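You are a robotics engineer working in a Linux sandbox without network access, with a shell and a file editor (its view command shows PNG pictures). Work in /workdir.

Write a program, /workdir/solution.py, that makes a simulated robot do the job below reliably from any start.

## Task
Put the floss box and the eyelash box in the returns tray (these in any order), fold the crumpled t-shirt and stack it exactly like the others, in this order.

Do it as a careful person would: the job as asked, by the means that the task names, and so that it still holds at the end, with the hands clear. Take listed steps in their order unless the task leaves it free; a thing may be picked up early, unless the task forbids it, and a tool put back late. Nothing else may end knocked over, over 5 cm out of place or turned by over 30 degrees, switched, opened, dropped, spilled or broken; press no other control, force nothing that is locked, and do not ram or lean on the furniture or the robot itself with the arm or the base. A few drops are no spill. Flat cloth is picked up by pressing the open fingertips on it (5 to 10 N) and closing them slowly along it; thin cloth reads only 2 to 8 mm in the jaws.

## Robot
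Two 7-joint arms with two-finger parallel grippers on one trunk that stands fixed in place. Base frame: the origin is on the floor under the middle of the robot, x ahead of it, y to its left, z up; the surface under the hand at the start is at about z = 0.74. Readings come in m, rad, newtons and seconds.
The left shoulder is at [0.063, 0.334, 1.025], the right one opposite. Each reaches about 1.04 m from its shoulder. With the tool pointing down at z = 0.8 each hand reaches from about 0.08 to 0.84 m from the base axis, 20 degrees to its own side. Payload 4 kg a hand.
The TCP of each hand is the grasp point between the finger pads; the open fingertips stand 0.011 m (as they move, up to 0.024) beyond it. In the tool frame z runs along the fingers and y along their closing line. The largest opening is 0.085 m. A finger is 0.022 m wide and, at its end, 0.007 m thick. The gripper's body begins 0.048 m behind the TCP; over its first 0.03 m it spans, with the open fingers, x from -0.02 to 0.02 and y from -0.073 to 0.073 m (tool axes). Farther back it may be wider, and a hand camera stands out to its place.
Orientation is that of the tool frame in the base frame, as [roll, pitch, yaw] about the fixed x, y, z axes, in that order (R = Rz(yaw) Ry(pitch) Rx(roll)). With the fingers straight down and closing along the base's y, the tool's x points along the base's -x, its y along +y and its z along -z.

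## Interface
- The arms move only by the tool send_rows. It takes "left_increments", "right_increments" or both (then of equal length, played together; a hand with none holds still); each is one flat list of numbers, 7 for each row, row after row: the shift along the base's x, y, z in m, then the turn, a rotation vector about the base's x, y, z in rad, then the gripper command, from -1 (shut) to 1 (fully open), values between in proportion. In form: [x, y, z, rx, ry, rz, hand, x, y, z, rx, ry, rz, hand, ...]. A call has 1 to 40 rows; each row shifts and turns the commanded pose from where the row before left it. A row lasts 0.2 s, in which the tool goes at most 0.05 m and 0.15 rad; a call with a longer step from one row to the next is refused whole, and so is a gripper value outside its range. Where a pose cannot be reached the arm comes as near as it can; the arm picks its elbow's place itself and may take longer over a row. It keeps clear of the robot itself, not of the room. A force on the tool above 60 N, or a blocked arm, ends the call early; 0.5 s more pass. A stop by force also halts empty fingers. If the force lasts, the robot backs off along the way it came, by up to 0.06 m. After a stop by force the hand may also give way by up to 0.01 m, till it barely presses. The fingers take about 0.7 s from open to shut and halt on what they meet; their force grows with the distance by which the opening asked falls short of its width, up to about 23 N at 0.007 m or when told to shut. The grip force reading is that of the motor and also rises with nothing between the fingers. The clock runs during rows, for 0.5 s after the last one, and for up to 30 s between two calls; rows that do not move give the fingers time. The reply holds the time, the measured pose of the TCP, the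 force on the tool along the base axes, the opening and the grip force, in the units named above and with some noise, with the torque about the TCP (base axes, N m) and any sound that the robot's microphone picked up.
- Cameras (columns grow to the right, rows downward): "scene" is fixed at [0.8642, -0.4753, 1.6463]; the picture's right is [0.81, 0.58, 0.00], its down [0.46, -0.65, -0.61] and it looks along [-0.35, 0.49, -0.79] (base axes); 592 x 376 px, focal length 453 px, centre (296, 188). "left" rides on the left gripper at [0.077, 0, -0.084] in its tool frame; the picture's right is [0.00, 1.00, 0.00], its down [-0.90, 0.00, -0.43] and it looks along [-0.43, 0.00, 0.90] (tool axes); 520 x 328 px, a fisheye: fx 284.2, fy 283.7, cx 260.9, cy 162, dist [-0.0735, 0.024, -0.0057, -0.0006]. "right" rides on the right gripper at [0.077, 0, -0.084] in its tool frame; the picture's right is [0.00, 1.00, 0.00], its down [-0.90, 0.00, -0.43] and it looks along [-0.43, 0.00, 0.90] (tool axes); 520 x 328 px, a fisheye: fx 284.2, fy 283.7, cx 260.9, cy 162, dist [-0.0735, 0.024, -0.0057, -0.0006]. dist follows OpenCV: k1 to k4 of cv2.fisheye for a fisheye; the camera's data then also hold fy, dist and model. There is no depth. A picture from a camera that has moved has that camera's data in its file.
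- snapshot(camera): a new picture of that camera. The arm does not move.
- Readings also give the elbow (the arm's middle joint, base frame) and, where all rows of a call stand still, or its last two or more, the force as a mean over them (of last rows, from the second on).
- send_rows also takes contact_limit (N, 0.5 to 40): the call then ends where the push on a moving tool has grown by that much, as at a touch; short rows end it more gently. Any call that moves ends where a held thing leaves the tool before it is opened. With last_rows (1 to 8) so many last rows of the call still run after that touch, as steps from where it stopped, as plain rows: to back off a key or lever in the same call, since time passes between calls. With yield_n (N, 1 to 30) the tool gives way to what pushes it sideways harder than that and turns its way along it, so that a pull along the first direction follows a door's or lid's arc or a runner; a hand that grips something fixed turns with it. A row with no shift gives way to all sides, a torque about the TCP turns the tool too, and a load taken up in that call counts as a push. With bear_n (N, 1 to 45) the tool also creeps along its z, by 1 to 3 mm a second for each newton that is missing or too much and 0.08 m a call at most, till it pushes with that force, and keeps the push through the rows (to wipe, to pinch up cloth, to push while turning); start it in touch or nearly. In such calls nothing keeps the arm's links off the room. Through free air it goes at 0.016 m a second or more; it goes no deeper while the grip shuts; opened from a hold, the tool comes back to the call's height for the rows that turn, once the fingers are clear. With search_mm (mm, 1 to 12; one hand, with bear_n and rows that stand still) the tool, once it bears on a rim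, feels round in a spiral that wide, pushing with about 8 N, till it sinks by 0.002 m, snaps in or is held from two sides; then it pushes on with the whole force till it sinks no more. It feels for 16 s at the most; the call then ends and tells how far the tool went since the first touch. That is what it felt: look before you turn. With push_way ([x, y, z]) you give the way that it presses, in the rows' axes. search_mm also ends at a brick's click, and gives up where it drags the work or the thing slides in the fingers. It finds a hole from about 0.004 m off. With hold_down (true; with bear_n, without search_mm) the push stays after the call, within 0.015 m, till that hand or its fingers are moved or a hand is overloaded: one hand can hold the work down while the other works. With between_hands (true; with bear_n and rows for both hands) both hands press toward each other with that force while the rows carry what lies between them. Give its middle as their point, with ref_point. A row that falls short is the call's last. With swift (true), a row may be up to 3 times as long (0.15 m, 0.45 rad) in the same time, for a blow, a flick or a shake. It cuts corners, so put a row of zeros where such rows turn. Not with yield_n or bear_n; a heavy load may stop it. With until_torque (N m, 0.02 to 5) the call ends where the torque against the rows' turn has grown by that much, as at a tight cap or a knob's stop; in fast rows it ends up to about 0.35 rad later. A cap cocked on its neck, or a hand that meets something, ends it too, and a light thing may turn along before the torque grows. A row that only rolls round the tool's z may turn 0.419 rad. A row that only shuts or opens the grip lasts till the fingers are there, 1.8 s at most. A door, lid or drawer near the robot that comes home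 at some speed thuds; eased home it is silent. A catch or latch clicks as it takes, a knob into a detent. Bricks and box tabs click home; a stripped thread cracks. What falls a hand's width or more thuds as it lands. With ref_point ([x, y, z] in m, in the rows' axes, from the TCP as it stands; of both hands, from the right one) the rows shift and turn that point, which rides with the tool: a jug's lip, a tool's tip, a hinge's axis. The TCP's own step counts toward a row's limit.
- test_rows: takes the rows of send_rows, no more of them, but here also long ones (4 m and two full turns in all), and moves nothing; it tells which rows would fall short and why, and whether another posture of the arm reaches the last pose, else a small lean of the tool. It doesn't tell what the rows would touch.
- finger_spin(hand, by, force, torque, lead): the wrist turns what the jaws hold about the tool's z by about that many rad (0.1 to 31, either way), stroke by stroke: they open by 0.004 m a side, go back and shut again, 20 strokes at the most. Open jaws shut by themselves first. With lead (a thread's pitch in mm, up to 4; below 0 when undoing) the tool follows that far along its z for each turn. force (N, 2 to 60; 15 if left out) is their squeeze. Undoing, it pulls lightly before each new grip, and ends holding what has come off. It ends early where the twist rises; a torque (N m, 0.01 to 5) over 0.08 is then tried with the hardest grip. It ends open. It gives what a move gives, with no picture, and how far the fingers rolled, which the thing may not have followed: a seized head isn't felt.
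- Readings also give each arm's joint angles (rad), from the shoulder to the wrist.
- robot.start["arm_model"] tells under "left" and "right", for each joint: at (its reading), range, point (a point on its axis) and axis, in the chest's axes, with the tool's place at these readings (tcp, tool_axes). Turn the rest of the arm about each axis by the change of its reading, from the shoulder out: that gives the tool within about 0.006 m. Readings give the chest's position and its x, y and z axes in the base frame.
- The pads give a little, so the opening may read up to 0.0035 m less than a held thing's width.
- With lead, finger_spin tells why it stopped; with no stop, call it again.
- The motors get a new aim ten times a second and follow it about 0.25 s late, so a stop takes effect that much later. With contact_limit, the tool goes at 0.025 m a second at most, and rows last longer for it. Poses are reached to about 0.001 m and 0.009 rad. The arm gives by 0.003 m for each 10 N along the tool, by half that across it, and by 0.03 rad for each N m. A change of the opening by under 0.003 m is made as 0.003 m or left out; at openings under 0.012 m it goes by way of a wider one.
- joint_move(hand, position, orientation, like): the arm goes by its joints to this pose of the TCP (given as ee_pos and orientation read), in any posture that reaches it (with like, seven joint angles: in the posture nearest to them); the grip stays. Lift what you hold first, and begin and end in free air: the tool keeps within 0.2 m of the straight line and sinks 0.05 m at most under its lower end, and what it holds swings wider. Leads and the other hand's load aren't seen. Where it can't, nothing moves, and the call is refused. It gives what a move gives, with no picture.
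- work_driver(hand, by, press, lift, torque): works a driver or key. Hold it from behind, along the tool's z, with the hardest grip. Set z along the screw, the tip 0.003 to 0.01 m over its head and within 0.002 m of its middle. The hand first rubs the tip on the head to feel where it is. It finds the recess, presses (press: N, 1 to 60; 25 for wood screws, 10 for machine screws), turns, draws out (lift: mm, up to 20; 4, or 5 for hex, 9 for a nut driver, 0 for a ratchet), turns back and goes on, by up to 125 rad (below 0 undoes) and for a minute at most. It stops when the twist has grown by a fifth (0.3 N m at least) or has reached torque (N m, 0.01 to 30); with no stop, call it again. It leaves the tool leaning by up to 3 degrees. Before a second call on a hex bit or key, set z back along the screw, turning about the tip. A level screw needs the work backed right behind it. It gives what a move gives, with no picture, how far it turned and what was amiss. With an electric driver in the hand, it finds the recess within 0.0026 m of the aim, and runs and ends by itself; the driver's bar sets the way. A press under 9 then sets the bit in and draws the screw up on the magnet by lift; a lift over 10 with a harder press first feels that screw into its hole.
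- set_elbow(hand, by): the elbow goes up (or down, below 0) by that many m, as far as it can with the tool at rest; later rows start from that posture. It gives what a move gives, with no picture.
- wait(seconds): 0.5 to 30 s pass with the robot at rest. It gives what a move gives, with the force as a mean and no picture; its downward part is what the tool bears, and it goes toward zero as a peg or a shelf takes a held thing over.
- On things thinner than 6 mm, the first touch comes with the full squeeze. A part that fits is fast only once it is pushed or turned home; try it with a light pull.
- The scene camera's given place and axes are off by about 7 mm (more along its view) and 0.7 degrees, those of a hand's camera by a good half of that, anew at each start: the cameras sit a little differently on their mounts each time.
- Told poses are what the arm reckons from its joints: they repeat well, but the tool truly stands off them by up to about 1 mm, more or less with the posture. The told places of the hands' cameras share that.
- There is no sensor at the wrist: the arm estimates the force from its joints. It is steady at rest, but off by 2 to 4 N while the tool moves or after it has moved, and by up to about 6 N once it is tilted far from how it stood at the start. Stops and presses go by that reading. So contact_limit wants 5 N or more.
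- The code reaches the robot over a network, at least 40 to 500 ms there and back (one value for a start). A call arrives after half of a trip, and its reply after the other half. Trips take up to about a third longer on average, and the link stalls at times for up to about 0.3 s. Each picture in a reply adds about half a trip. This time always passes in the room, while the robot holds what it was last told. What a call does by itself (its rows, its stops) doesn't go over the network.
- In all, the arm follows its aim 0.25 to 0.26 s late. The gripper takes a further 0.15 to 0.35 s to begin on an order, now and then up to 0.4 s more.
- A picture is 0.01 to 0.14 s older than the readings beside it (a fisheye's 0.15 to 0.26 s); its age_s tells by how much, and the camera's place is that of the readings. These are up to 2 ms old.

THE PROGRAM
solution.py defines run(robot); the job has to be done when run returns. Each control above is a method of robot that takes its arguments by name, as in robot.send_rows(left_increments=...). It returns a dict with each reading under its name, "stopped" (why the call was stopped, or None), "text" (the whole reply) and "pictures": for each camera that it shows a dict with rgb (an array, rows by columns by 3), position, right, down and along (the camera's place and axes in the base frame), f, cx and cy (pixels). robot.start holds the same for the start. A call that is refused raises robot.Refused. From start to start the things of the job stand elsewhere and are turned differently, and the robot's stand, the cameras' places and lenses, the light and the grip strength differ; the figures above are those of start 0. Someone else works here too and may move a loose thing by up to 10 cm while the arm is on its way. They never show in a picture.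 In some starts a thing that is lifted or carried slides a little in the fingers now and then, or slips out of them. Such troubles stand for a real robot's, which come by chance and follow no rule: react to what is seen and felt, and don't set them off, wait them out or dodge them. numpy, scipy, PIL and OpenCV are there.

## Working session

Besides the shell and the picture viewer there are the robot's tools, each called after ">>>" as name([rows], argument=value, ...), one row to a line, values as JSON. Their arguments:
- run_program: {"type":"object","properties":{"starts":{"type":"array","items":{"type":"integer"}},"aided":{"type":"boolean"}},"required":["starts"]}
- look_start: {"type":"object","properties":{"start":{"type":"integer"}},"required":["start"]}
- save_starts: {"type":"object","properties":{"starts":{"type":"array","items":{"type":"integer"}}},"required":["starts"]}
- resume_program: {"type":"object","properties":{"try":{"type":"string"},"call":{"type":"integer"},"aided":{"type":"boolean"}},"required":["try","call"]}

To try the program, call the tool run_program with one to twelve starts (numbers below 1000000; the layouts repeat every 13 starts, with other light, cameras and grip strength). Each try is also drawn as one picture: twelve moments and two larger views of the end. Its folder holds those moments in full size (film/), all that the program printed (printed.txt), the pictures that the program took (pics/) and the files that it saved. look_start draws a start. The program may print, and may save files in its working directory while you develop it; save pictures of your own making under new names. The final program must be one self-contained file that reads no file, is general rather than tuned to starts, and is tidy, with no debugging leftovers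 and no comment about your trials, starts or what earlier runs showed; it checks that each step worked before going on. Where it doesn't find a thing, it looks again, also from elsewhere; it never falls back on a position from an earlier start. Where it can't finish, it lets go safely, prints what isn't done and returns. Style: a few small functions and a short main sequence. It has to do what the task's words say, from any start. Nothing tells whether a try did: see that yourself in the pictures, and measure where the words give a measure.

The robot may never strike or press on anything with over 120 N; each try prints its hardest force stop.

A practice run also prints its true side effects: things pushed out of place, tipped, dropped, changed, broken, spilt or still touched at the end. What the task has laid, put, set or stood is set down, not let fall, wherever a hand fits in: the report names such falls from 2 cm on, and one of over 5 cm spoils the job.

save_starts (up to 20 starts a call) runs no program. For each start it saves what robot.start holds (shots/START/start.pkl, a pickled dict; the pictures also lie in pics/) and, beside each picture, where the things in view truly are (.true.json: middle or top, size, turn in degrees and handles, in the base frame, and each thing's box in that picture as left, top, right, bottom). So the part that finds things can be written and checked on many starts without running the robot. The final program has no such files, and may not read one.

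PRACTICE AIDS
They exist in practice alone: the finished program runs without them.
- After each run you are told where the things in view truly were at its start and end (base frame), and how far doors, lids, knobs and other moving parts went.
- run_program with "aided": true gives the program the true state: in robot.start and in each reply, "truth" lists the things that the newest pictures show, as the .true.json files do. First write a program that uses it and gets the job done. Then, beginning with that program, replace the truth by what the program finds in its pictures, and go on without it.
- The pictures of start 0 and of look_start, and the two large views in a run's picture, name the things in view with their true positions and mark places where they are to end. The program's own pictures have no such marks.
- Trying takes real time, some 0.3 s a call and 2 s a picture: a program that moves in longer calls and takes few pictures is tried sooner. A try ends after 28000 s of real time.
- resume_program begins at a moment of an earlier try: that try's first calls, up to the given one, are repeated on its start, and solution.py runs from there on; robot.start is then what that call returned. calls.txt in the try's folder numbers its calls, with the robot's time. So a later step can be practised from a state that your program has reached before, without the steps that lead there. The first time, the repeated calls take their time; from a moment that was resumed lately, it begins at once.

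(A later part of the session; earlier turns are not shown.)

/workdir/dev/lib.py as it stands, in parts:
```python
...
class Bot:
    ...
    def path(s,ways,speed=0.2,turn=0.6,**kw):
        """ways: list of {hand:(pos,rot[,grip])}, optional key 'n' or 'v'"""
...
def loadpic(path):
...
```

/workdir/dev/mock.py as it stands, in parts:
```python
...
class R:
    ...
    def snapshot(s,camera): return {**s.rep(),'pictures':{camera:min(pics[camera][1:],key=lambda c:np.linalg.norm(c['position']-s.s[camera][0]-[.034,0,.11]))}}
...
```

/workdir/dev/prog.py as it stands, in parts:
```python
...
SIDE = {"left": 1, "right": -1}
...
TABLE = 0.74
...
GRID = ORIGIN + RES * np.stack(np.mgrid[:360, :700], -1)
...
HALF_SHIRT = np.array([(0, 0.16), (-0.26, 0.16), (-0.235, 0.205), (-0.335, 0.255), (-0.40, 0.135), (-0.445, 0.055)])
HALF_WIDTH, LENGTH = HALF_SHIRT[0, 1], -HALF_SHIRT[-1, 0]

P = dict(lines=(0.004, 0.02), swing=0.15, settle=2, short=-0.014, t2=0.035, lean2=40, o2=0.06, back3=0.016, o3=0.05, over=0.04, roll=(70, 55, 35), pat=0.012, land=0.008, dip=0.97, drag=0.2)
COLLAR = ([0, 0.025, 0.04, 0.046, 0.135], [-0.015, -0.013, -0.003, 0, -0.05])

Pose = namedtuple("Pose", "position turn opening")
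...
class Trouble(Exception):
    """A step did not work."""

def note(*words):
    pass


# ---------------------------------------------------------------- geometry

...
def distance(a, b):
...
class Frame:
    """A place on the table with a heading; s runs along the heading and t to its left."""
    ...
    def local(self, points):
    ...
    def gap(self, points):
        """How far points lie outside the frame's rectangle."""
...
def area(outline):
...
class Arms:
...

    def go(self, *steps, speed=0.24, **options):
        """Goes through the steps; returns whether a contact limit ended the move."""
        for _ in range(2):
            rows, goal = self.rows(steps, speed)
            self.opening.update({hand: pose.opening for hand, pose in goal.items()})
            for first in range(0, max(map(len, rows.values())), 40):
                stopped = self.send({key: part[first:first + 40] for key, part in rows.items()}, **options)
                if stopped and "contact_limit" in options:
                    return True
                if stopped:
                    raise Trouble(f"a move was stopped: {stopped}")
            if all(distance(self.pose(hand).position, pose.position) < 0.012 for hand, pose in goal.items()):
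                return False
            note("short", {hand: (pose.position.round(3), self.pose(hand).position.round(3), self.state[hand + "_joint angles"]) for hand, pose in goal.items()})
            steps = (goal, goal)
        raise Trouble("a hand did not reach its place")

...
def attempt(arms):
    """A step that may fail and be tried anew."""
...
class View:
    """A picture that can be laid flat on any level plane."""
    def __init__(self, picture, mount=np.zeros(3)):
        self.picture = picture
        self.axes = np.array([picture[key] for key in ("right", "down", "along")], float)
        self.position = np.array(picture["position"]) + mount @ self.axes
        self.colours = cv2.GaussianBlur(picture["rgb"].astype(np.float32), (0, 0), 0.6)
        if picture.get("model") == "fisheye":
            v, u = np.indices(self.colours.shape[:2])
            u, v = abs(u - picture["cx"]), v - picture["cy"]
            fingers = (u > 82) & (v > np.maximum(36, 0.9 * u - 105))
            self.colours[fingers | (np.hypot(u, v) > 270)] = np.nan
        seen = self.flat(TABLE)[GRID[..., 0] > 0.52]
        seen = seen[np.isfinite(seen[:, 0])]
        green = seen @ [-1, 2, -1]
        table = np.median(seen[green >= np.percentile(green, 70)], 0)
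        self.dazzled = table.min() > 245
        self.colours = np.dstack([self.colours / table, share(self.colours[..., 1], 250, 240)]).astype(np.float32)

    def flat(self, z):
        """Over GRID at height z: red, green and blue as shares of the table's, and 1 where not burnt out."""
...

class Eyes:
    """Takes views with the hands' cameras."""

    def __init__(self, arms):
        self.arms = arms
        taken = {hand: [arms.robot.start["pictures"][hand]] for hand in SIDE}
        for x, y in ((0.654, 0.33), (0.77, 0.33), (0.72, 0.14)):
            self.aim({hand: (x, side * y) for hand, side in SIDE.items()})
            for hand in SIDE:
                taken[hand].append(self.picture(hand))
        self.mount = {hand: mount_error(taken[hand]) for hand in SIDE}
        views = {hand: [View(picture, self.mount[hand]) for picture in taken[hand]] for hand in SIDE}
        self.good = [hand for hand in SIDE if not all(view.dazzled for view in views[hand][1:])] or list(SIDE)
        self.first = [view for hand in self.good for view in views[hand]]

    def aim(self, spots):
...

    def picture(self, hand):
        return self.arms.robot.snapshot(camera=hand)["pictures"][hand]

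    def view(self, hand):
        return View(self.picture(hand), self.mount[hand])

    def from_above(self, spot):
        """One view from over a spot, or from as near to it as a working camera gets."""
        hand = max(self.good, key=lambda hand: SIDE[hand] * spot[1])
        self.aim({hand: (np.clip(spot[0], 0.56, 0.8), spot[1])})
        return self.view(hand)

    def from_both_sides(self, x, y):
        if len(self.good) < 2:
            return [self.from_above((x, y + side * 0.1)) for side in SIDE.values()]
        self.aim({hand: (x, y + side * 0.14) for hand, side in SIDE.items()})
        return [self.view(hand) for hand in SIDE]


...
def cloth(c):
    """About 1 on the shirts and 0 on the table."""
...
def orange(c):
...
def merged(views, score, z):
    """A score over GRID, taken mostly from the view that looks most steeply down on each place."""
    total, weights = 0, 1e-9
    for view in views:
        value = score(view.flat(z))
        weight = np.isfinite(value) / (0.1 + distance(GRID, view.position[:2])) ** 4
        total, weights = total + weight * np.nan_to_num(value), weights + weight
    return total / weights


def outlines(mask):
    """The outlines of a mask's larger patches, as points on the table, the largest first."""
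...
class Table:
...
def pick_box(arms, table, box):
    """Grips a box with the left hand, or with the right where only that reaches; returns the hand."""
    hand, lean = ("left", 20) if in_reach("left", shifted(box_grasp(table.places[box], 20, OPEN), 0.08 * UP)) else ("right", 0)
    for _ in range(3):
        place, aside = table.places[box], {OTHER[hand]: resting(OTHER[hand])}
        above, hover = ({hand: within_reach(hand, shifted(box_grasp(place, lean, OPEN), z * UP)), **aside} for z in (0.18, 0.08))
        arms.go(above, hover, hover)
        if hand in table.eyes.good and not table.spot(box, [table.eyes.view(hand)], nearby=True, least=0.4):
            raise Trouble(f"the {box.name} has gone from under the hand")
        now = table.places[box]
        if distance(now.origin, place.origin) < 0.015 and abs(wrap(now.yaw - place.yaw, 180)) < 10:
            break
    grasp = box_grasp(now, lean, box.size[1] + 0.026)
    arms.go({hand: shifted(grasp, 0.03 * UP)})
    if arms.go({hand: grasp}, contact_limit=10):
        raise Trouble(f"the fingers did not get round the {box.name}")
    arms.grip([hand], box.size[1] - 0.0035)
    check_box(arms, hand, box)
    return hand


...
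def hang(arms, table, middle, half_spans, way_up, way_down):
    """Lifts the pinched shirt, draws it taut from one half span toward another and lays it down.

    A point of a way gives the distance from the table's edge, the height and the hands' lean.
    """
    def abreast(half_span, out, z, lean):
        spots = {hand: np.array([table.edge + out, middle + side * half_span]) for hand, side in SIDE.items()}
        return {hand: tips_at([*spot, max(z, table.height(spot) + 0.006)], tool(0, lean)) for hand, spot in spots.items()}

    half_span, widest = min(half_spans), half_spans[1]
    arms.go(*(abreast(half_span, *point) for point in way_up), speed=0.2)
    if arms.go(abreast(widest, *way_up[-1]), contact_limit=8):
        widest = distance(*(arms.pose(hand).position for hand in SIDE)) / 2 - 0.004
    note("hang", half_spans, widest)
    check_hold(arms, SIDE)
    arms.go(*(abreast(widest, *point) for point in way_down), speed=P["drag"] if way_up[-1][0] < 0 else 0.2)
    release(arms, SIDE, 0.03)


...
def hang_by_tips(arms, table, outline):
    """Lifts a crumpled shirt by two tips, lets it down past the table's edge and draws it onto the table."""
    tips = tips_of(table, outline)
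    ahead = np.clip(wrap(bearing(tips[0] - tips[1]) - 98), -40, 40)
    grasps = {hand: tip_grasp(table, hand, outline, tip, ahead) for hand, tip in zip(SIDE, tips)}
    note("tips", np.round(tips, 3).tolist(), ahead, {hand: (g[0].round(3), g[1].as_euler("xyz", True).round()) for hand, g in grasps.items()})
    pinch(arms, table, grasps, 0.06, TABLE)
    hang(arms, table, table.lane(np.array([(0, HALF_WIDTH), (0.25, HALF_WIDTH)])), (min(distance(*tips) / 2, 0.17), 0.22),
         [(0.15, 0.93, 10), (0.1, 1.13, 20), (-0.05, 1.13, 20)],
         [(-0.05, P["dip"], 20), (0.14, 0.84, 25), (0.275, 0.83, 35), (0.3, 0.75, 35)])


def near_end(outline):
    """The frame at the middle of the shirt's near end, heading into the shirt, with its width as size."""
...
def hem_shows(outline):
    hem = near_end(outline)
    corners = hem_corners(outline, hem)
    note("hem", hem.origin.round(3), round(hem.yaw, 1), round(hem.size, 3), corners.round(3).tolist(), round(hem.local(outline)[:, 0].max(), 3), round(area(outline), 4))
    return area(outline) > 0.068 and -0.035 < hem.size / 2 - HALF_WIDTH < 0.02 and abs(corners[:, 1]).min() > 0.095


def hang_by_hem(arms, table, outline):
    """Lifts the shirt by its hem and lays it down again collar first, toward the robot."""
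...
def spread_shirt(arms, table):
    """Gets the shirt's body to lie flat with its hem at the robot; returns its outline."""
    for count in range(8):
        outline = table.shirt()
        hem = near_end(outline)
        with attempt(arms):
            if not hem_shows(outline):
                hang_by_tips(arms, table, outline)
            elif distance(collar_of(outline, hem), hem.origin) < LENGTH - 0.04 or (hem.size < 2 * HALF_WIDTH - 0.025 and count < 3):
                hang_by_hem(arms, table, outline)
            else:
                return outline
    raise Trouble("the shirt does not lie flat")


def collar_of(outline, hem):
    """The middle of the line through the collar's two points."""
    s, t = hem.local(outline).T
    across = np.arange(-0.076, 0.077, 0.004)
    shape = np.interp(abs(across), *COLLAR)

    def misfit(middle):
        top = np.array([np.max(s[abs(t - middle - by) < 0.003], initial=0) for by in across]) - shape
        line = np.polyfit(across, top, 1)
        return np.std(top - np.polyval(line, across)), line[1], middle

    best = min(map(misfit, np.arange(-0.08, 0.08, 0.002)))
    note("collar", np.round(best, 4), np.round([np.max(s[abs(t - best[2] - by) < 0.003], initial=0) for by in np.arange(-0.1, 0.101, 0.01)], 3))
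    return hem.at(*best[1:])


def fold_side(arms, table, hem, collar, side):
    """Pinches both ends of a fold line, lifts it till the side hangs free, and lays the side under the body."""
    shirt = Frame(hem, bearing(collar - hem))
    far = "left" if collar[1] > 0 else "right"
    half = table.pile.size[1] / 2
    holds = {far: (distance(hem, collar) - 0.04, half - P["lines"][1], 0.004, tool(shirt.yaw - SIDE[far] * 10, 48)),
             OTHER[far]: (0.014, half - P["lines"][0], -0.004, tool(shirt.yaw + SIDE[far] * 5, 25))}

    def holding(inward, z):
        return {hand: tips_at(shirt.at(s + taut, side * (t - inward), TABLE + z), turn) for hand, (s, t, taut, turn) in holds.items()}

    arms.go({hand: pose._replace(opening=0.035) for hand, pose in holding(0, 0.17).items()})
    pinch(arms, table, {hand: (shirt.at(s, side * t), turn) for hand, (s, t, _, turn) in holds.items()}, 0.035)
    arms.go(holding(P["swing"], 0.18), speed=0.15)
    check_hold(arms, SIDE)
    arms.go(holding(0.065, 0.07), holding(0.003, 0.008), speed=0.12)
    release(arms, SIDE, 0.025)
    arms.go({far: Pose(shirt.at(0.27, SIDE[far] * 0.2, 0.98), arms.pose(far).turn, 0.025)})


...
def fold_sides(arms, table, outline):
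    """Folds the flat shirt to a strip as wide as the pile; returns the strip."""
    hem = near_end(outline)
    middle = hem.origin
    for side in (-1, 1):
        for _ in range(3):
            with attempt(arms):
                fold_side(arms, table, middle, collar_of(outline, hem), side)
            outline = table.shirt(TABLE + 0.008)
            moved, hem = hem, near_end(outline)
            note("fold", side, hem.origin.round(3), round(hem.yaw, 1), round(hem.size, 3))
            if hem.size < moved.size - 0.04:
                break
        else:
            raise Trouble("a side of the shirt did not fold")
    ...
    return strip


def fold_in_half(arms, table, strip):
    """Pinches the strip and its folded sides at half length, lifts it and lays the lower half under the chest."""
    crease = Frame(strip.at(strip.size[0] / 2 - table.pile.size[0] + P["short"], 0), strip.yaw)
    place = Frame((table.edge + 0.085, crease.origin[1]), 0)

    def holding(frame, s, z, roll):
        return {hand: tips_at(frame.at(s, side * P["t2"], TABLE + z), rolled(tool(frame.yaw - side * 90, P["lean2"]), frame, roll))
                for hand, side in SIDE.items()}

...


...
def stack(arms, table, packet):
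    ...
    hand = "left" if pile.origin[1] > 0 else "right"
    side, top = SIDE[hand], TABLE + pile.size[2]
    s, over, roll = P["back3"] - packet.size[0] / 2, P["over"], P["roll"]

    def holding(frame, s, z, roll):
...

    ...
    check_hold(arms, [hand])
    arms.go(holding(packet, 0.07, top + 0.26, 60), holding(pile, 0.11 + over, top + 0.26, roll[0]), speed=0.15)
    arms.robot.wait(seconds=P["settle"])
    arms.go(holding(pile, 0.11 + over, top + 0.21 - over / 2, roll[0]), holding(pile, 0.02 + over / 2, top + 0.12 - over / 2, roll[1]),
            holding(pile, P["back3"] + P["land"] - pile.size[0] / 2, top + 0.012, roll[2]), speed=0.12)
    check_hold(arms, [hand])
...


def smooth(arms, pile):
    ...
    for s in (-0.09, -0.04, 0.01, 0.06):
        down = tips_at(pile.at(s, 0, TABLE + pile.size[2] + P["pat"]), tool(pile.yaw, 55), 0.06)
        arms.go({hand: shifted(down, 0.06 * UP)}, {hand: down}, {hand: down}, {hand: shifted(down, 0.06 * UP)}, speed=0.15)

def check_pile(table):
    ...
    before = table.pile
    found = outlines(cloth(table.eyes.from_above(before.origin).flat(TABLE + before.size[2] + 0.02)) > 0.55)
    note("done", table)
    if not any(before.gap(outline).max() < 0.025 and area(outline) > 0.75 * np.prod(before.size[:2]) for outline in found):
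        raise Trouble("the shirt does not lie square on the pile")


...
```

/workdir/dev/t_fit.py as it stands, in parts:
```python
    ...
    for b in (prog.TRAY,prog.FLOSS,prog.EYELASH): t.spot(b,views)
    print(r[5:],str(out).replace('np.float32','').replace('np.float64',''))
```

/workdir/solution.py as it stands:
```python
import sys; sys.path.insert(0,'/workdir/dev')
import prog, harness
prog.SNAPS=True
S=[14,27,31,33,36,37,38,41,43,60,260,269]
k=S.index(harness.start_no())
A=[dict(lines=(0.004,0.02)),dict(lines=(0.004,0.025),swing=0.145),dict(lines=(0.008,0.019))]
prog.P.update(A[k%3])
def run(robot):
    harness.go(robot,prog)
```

```bash
cd /workdir; cp dev/prog.py dev/prog_v4.py; python3 - <<'E'
import re
s=open('dev/prog.py').read()
def rep(a,b):
    global s
    assert s.count(a)==1,(s.count(a),a)
    s=s.replace(a,b)
rep('lines=(0.004, 0.02)','lines=(0.006, 0.018)')
rep('COLLAR = ([0, 0.025, 0.04, 0.046, 0.135], [-0.015, -0.013, -0.003, 0, -0.05])\n','')
rep('HALF_WIDTH, LENGTH = HALF_SHIRT[0, 1], -HALF_SHIRT[-1, 0]\n','''HALF_WIDTH, LENGTH = HALF_SHIRT[0, 1], -HALF_SHIRT[-1, 0]
# The line of its neck and shoulder: across from the middle, and along from the collar's point.
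COLLAR = ([0, 0.028, 0.044, 0.051, 0.135], [-0.015, -0.013, -0.003, 0, -0.047])
''')
rep('''    def picture(self, hand):
        return self.arms.robot.snapshot(camera=hand)["pictures"][hand]
''','''    def picture(self, hand):
        """A picture, taken anew a few times while part of it is burnt out."""
        taken = []
        while len(taken) < 5 and all(whiteness(picture) > 0.015 for picture in taken):
            taken.append(self.arms.robot.snapshot(camera=hand)["pictures"][hand])
        return min(taken, key=whiteness)
''')
rep('''class Eyes:
''','''def whiteness(picture):
    return np.mean(picture["rgb"][20:230, 100:420].min(2) > 245)


class Eyes:
''')
rep('''        value = score(view.flat(z))
        weight = np.isfinite(value) / (0.1 + distance(GRID, view.position[:2])) ** 4
        total, weights = total + weight * np.nan_to_num(value), weights + weight
''','''        colours = view.flat(z)
        weight = np.nan_to_num(colours[..., 3] + 0.03) / (0.1 + distance(GRID, view.position[:2])) ** 4
        total, weights = total + weight * np.nan_to_num(score(colours)), weights + weight
''')
rep('''def collar_of(outline, hem):
    """The middle of the line through the collar's two points."""
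    s, t = hem.local(outline).T
    across = np.arange(-0.076, 0.077, 0.004)
''','''def collar_of(outline, hem, side):
    """The middle of the line through the collar's two points, told by a side that is not yet folded."""
    s, t = hem.local(outline).T
    across = side * np.arange(-0.028, 0.081, 0.004)
''')
rep('''        line = np.polyfit(across, top, 1)
        return np.std(top - np.polyval(line, across)), line[1], middle

    best = min(map(misfit, np.arange(-0.08, 0.08, 0.002)))
''','''        return np.std(top), np.mean(top), middle

    best = min(map(misfit, side * (hem.size / 2 - HALF_WIDTH) + np.arange(-0.04, 0.041, 0.002)))
''')
rep('''            elif distance(collar_of(outline, hem), hem.origin) < LENGTH - 0.04 or (hem.size < 2 * HALF_WIDTH - 0.025 and count < 3):''',
'''            elif min(distance(collar_of(outline, hem, side), hem.origin) for side in SIDE.values()) < LENGTH - 0.04:
                hang_by_hem(arms, table, outline)
            elif hem.size < 2 * HALF_WIDTH - 0.025 and count < 3:''')
rep('collar_of(outline, hem), side)','collar_of(outline, hem, side), side)')
rep('''            moved, hem = hem, near_end(outline)
            note("fold", side, hem.origin.round(3), round(hem.yaw, 1), round(hem.size, 3))
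            if hem.size < moved.size - 0.04:
''','''            hem = near_end(outline)
            note("fold", side, hem.origin.round(3), round(hem.yaw, 1), round(hem.size, 3))
            if hem.size < width + 0.025:
''')
rep('''    for side in (-1, 1):
        for _ in range(3):
            with attempt''','''    for side, width in ((-1, HALF_WIDTH + table.pile.size[1] / 2), (1, table.pile.size[1])):
        for _ in range(3):
            with attempt''')
rep('''    found = outlines(cloth(table.eyes.from_above(before.origin).flat(TABLE + before.size[2] + 0.02)) > 0.55)
    note("done", table)
    if not any(before.gap(outline).max() < 0.025 and area(outline) > 0.75 * np.prod(before.size[:2]) for outline in found):
        raise Trouble("the shirt does not lie square on the pile")
''','''    colours = table.eyes.from_above(before.origin).flat(TABLE + before.size[2] + 0.02)
    note("done", table)
    note("print", np.nanmean(orange(colours)[before.gap(GRID) < 0]), [(before.gap(o).max().round(3), (area(o) / np.prod(before.size[:2])).round(2)) for o in outlines(cloth(colours) > 0.55)])
    if not any(before.gap(outline).max() < 0.025 and area(outline) > 0.75 * np.prod(before.size[:2]) for outline in outlines(cloth(colours) > 0.55)):
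        raise Trouble("the shirt does not lie square on the pile")
    if np.nanmean(orange(colours)[before.gap(GRID) < 0]) < 0.02:
        raise Trouble("the shirt's print does not face up")
''')
rep('''    for _ in range(3):
        with attempt(arms):
            strip =''','''    for _ in range(2):
        with attempt(arms):
            strip =''')
open('dev/prog.py','w').write(s)
E
cat dev/mock.py; python3 dev/mock.py 034_start9 2>&1 | tail -30 | cut -c1-200
```

```text
"""offline smoke test: perfect arms, a flat world painted from a saved picture"""
import sys,glob,os,pickle; sys.path.insert(0,'/workdir/dev')
import numpy as np,cv2,prog,harness
from lib import loadpic
from scipy.spatial.transform import Rotation as Rot
run=sys.argv[1]
pics={h:[loadpic(f) for f in sorted(glob.glob(f'/workdir/runs/{run}/pics/*_{h}.png'))] for h in prog.SIDE}
class R:
    class Refused(Exception): pass
    def __init__(s):
        s.s={}; s.w={}
        for h,g in prog.SIDE.items(): s.s[h]=(np.array([.5,g*.3,1.]),prog.tool(180)); s.w[h]=.085
        s.start={**s.rep(),'pictures':{h:pics[h][0] for h in pics}}
    def rep(s):
        r={'stopped':None,'text':'clock','clock':0}
        for h,(p,q) in s.s.items(): r.update({h+'_ee_pos':p.tolist(),h+'_orientation':q.as_euler('xyz').tolist(),h+'_grip_width':max(s.w[h],getattr(s,'fake',0)),h+'_ft_force':[0,0,0],h+'_finger_force':0,h+'_joint angles':[0]*7})
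        return r
    def joint_move(s,hand,position,orientation,like): s.s[hand]=(np.array(position),Rot.from_euler('xyz',orientation)); return s.rep()
    def test_rows(s,**k): return s.rep()
    def wait(s,**k): return s.rep()
    def send_rows(s,**k):
        for h in s.s:
            rows=np.reshape(k.get(h+'_increments',[]),(-1,7)); assert len(rows)<=40
            for r in rows:
                assert np.linalg.norm(r[:3])<=.05 and np.linalg.norm(r[3:6])<=.15 and abs(r[6])<=1
                s.s[h]=(s.s[h][0]+r[:3],Rot.from_rotvec(r[3:6])*s.s[h][1]); s.w[h]=(r[6]+1)*.0425
        return s.rep()
    def snapshot(s,camera): return {**s.rep(),'pictures':{camera:min(pics[camera][1:],key=lambda c:np.linalg.norm(c['position']-s.s[camera][0]-[.034,0,.11]))}}
os.chdir('/workdir/tmp'); r=R()
def entry(robot):
    arms=prog.Arms(robot); arms.unfold(); t=prog.Table(prog.Eyes(arms))
    for box in (prog.EYELASH,prog.FLOSS):
        t.find(prog.TRAY); t.find(box); r.fake=box.size[1]-0.0005
        t.spot=lambda *a,**k:True
        hand=prog.pick_box(arms,t,box); prog.set_box(arms,t,hand,box,prog.hand_over_place(t,box),prog.TABLE); del t.spot
    r.fake=0.003
    O=[np.load(f) for f in sorted(glob.glob('/workdir/runs/034_start9/top*.npy'))]
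    def shirt(z=0):
        o=O.pop(0); t.shirt_centre=o.mean(0); return o
    t.shirt=shirt
    prog.fold_and_stack(arms,t)
harness.go(r,prog,entry)
```

```bash
cd /workdir; grep -E "collar|fold|strip|packet|print|Trouble|Error" tmp/log.txt | cut -c1-200; cat > dev/t_burn.py <<'E'
import sys,glob,numpy as np,cv2
sys.path.insert(0,'/workdir/dev'); import prog
from prog import *
from lib import loadpic
d='runs/036_start27/pics'; ims=[]
for n in (116,129,143,160,174):
    vs=[View(loadpic(f'{d}/{n}_left.png')),View(loadpic(f'{d}/{n+1}_right.png'))]
    m=merged(vs,cloth,0.748); o=outlines((m>0.55)&(GRID[...,1]>-0.255))[0]; h=near_end(o); print(n,round(whiteness(vs[0].picture),2),h.origin.round(3),round(h.size,3),round(area(o),4))
    ims.append(np.clip(m*200,0,255).astype(np.uint8)[::-1,::-1][40:340,200:500])
cv2.imwrite('tmp/z.png',np.hstack(ims))
E
python3 dev/t_burn.py
```

```text
[51 0s] collar [ 0.0039  0.3158 -0.0374] [0.275 0.279 0.282 0.287 0.291 0.296 0.299 0.302 0.302 0.303 0.304 0.304
[51 0s] collar [0.005  0.3165 0.0374] [0.302 0.303 0.303 0.304 0.305 0.305 0.306 0.307 0.305 0.306 0.307 0.305
[59 0s] collar [0.0018 0.4335 0.0016] [0.413 0.416 0.418 0.422 0.431 0.435 0.429 0.425 0.422 0.42  0.42  0.419
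[59 0s] collar [1.500e-03 4.348e-01 4.000e-04] [0.411 0.416 0.418 0.422 0.431 0.435 0.429 0.425 0.422 0.42  0.42  0.419
[59 0s] collar [1.500e-03 4.348e-01 4.000e-04] [0.411 0.416 0.418 0.422 0.431 0.435 0.429 0.425 0.422 0.42  0.42  0.419
[68 0s] fold -1 [0.5   0.172] -4.4 0.231
[68 0s] collar [ 0.0029  0.4359 -0.0303] [0.    0.043 0.197 0.327 0.43  0.435 0.437 0.43  0.427 0.423 0.422 0.421
[77 0s] fold 1 [0.498 0.136] -2.7 0.163
[77 0s] strip [0.714 0.13 ] 0.0 [0.446 0.17 ] [array([0.084, 0.084, 0.084, 0.082, 0.082, 0.08 ]), array([0.078, 0.082, 0.084, 0.082, 0.082, 0.082])]
[84 0s] packet [0.685 0.136] 6.7 [0.221 0.202] 0.849 [0.168 0.166 0.17  0.176 0.184 0.19  0.196 0.2  ]
[104 0s] print 0.032155644 [(-0.005, 0.78), (0.391, 0.45)]
116 0.3 [ 0.606 -0.031] 0.254 0.0993
129 0.15 [ 0.532 -0.032] 0.328 0.1069
143 0.0 [0.505 0.014] 0.318 0.1393
160 0.33 [0.517 0.056] 0.183 0.0846
174 0.0 [ 0.502 -0.002] 0.17 0.0687
```

View /workdir/tmp/z.png

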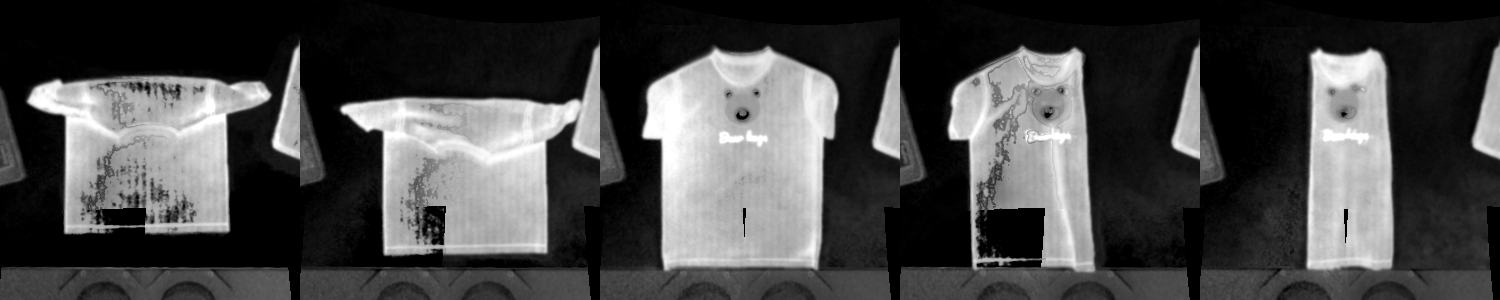

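```bash
cd /workdir; python3 - <<'E'
s=open('dev/prog.py').read()
def rep(a,b):
    global s
    assert s.count(a)==1,(s.count(a),a)
    s=s.replace(a,b)
rep('''        self.dazzled = table.min() > 245
''','')
rep('''        self.arms = arms
        taken = {hand: [arms''','''        self.arms, self.burnt = arms, dict.fromkeys(SIDE, 0)
        taken = {hand: [arms''')
rep('''        views = {hand: [View(picture, self.mount[hand]) for picture in taken[hand]] for hand in SIDE}
        self.good = [hand for hand in SIDE if not all(view.dazzled for view in views[hand][1:])] or list(SIDE)
        self.first = [view for hand in self.good for view in views[hand]]
''','''        self.first = [View(picture, self.mount[hand]) for hand in self.good for picture in taken[hand]]

    @property
    def good(self):
        """The hands whose pictures have not stayed burnt out, or else the better one."""
        return [hand for hand in SIDE if self.burnt[hand] <= max(0.04, min(self.burnt.values()))]
''')
rep('''        while len(taken) < 5 and all(whiteness(picture) > 0.015 for picture in taken):
            taken.append(self.arms.robot.snapshot(camera=hand)["pictures"][hand])
        return min(taken, key=whiteness)
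''','''        while len(taken) < 6 and all(0.015 < whiteness(picture) < 0.6 for picture in taken):
            taken.append(self.arms.robot.snapshot(camera=hand)["pictures"][hand])
        best = min(taken, key=whiteness)
        self.burnt[hand] = max(self.burnt[hand], whiteness(best))
        if len(taken) > 1: note("retaken", hand, [round(whiteness(p), 3) for p in taken], self.good)
        return best
''')
rep('''        return self.view(hand)

    def from_both_sides(self, x, y):
        if len(self.good) < 2:
            return [self.from_above((x, y + side * 0.1)) for side in SIDE.values()]
        self.aim({hand: (x, y + side * 0.14) for hand, side in SIDE.items()})
        return [self.view(hand) for hand in SIDE]
''','''        view = self.view(hand)
        return view if hand in self.good else self.from_above(spot)

    def from_both_sides(self, x, y):
        if len(self.good) == 2:
            self.aim({hand: (x, y + side * 0.14) for hand, side in SIDE.items()})
            views = [self.view(hand) for hand in SIDE]
            if len(self.good) == 2:
                return views
        return [self.from_above((x, y + side * 0.1)) for side in SIDE.values()]
''')
open('dev/prog.py','w').write(s)
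E
cat > dev/t_print.py <<'E'
import sys,glob,re,numpy as np,cv2
sys.path.insert(0,'/workdir/dev'); import prog
from prog import *
from lib import loadpic
for d in sorted(glob.glob('runs/03[56]_start*')):
    log=open(d+'/log.txt').read()
    if 'stacked' not in log: continue
    p=[float(x) for x in re.findall(r'-?\d+\.?\d*',re.findall(r'\] pile (.*)',log)[-1])]; pile=Frame(p[:2],p[2],(p[3],p[4],p[5]+.003-TABLE))
    f=sorted(glob.glob(d+'/pics/*_right.png'))[-3]; c=View(loadpic(f)).flat(TABLE+pile.size[2]+0.02); m=pile.gap(GRID)<0
    brown=(c[...,0]-c[...,2])/(c[...,0]+0.1)
    print(d[5:],round(np.nanmean(orange(c)[m]),3),[round(np.mean(brown[m]>t),3) for t in (.15,.2,.25,.3)],[(pile.gap(o).max().round(3),(area(o)/np.prod(pile.size[:2])).round(2)) for o in outlines(cloth(c)>.55)])
print([round(whiteness(loadpic(f)),2) for f in sorted(glob.glob('runs/035_start4/pics/*_left.png'))])
E
python3 dev/t_print.py | sed 's/np.float64//g'
```

```text
035_start18 0.041 [(0.909), (0.875), (0.327), (0.145)] [((0.025), (0.95))]
035_start2 0.048 [(0.863), (0.71), (0.18), (0.135)] [((0.014), (0.9))]
035_start20 0.041 [(0.533), (0.366), (0.148), (0.112)] [((0.013), (0.93))]
035_start29 0.037 [(0.895), (0.833), (0.171), (0.135)] [((0.017), (0.92))]
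035_start3 0.039 [(0.948), (0.913), (0.243), (0.142)] [((0.013), (1.0))]
035_start32 0.041 [(0.774), (0.55), (0.223), (0.12)] [((0.011), (0.95))]
035_start4 0.039 [(0.854), (0.663), (0.176), (0.131)] [((0.008), (0.85))]
035_start47 0.041 [(0.942), (0.848), (0.195), (0.143)] [((0.016), (1.0))]
035_start49 0.041 [(0.818), (0.568), (0.172), (0.131)] [((0.025), (0.93))]
035_start50 0.043 [(0.926), (0.905), (0.451), (0.14)] [((0.026), (1.01))]
035_start51 0.037 [(0.566), (0.402), (0.142), (0.111)] [((0.009), (0.9))]
036_start14 0.041 [(0.883), (0.656), (0.172), (0.134)] [((0.015), (0.94))]
036_start260 0.041 [(0.759), (0.524), (0.168), (0.126)] [((0.013), (0.89))]
036_start269 0.04 [(0.932), (0.825), (0.176), (0.133)] [((0.012), (0.95))]
036_start31 0.0 [(0.9), (0.865), (0.058), (0.0)] [((0.012), (0.91))]
036_start33 0.045 [(0.869), (0.764), (0.382), (0.144)] [((0.0), (0.87))]
036_start36 0.036 [(0.777), (0.524), (0.147), (0.12)] [((0.007), (0.89))]
036_start37 0.04 [(0.906), (0.889), (0.475), (0.142)] [((0.019), (0.94))]
036_start38 0.036 [(0.923), (0.843), (0.265), (0.138)] [((0.013), (0.96))]
036_start41 0.0 [(0.876), (0.858), (0.092), (0.0)] [((0.03), (0.93))]
036_start43 0.029 [(0.895), (0.873), (0.316), (0.123)] [((0.014), (0.9))]
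036_start60 0.046 [(0.926), (0.833), (0.251), (0.139)] [((0.006), (0.93))]
[(0.77), (0.91), (0.89), (0.92)]
```

```bash
cd /workdir; cp dev/prog.py dev/prog_v5.py; python3 - <<'E'
import re
s=open('dev/prog.py').read()
def rep(a,b,n=1):
    global s
    assert s.count(a)==n,(s.count(a),a)
    s=s.replace(a,b)
s=re.sub(r'P = dict\(.*\)\n\n','',s)
rep('0.015 < whiteness(picture) < 0.6','whiteness(picture) > 0.015')
rep('speed=P["drag"] if way_up[-1][0] < 0 else 0.2','speed=0.2')
rep('P["dip"]','0.97')
rep('P["lines"][1]','0.018'); rep('P["lines"][0]','0.006'); rep('P["swing"]','0.15')
rep('+ P["short"]','- 0.014'); rep('P["t2"]','0.035',2); rep('P["lean2"]','40',2); rep('P["o2"]','0.06')
rep('''    side, top = SIDE[hand], TABLE + pile.size[2]
    s, over, roll = P["back3"] - packet.size[0] / 2, P["over"], P["roll"]
''','''    side, top, s = SIDE[hand], TABLE + pile.size[2], 0.016 - packet.size[0] / 2
''')
rep('P["o3"]','0.05',2)
rep('holding(pile, 0.11 + over, top + 0.26, roll[0])','holding(pile, 0.15, top + 0.26, 70)')
rep('P["settle"]','2')
rep('''holding(pile, 0.11 + over, top + 0.21 - over / 2, roll[0]), holding(pile, 0.02 + over / 2, top + 0.12 - over / 2, roll[1]),
            holding(pile, P["back3"] + P["land"] - pile.size[0] / 2, top + 0.012, roll[2])''','''holding(pile, 0.15, top + 0.19, 70), holding(pile, 0.04, top + 0.1, 55),
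            holding(pile, 0.024 - pile.size[0] / 2, top + 0.012, 35)''')
rep('P["pat"]','0.012')
rep('< 0]) < 0.02:','< 0]) < 0.015:')
assert 'P[' not in s
open('dev/prog.py','w').write(s)
E
cat > dev/build.py <<'E'
import re,subprocess
s=open('/workdir/dev/prog.py').read()
s=s.replace('def note(*words):\n    pass\n\n\n','')
s='\n'.join(l for l in s.split('\n') if not re.match(r'\s*(if [^:]*: )?note\(',l))
assert 'note(' not in s
open('/workdir/solution.py','w').write(s); compile(s,'solution.py','exec'); print(len(s.split('\n')),'lines; longest',max(map(len,s.split('\n'))))
E
python3 dev/mock.py 034_start9; tail -3 tmp/log.txt | cut -c1-200; python3 dev/build.py; python3 -m pyflakes solution.py 2>&1 | head
```

```text
[105 0s] top00
[105 0s] stacked [-0.106 -0.083] [0.101 0.086]
[108 0s] end real 8 None
875 lines; longest 149
python3.13: No module named pyflakes
```

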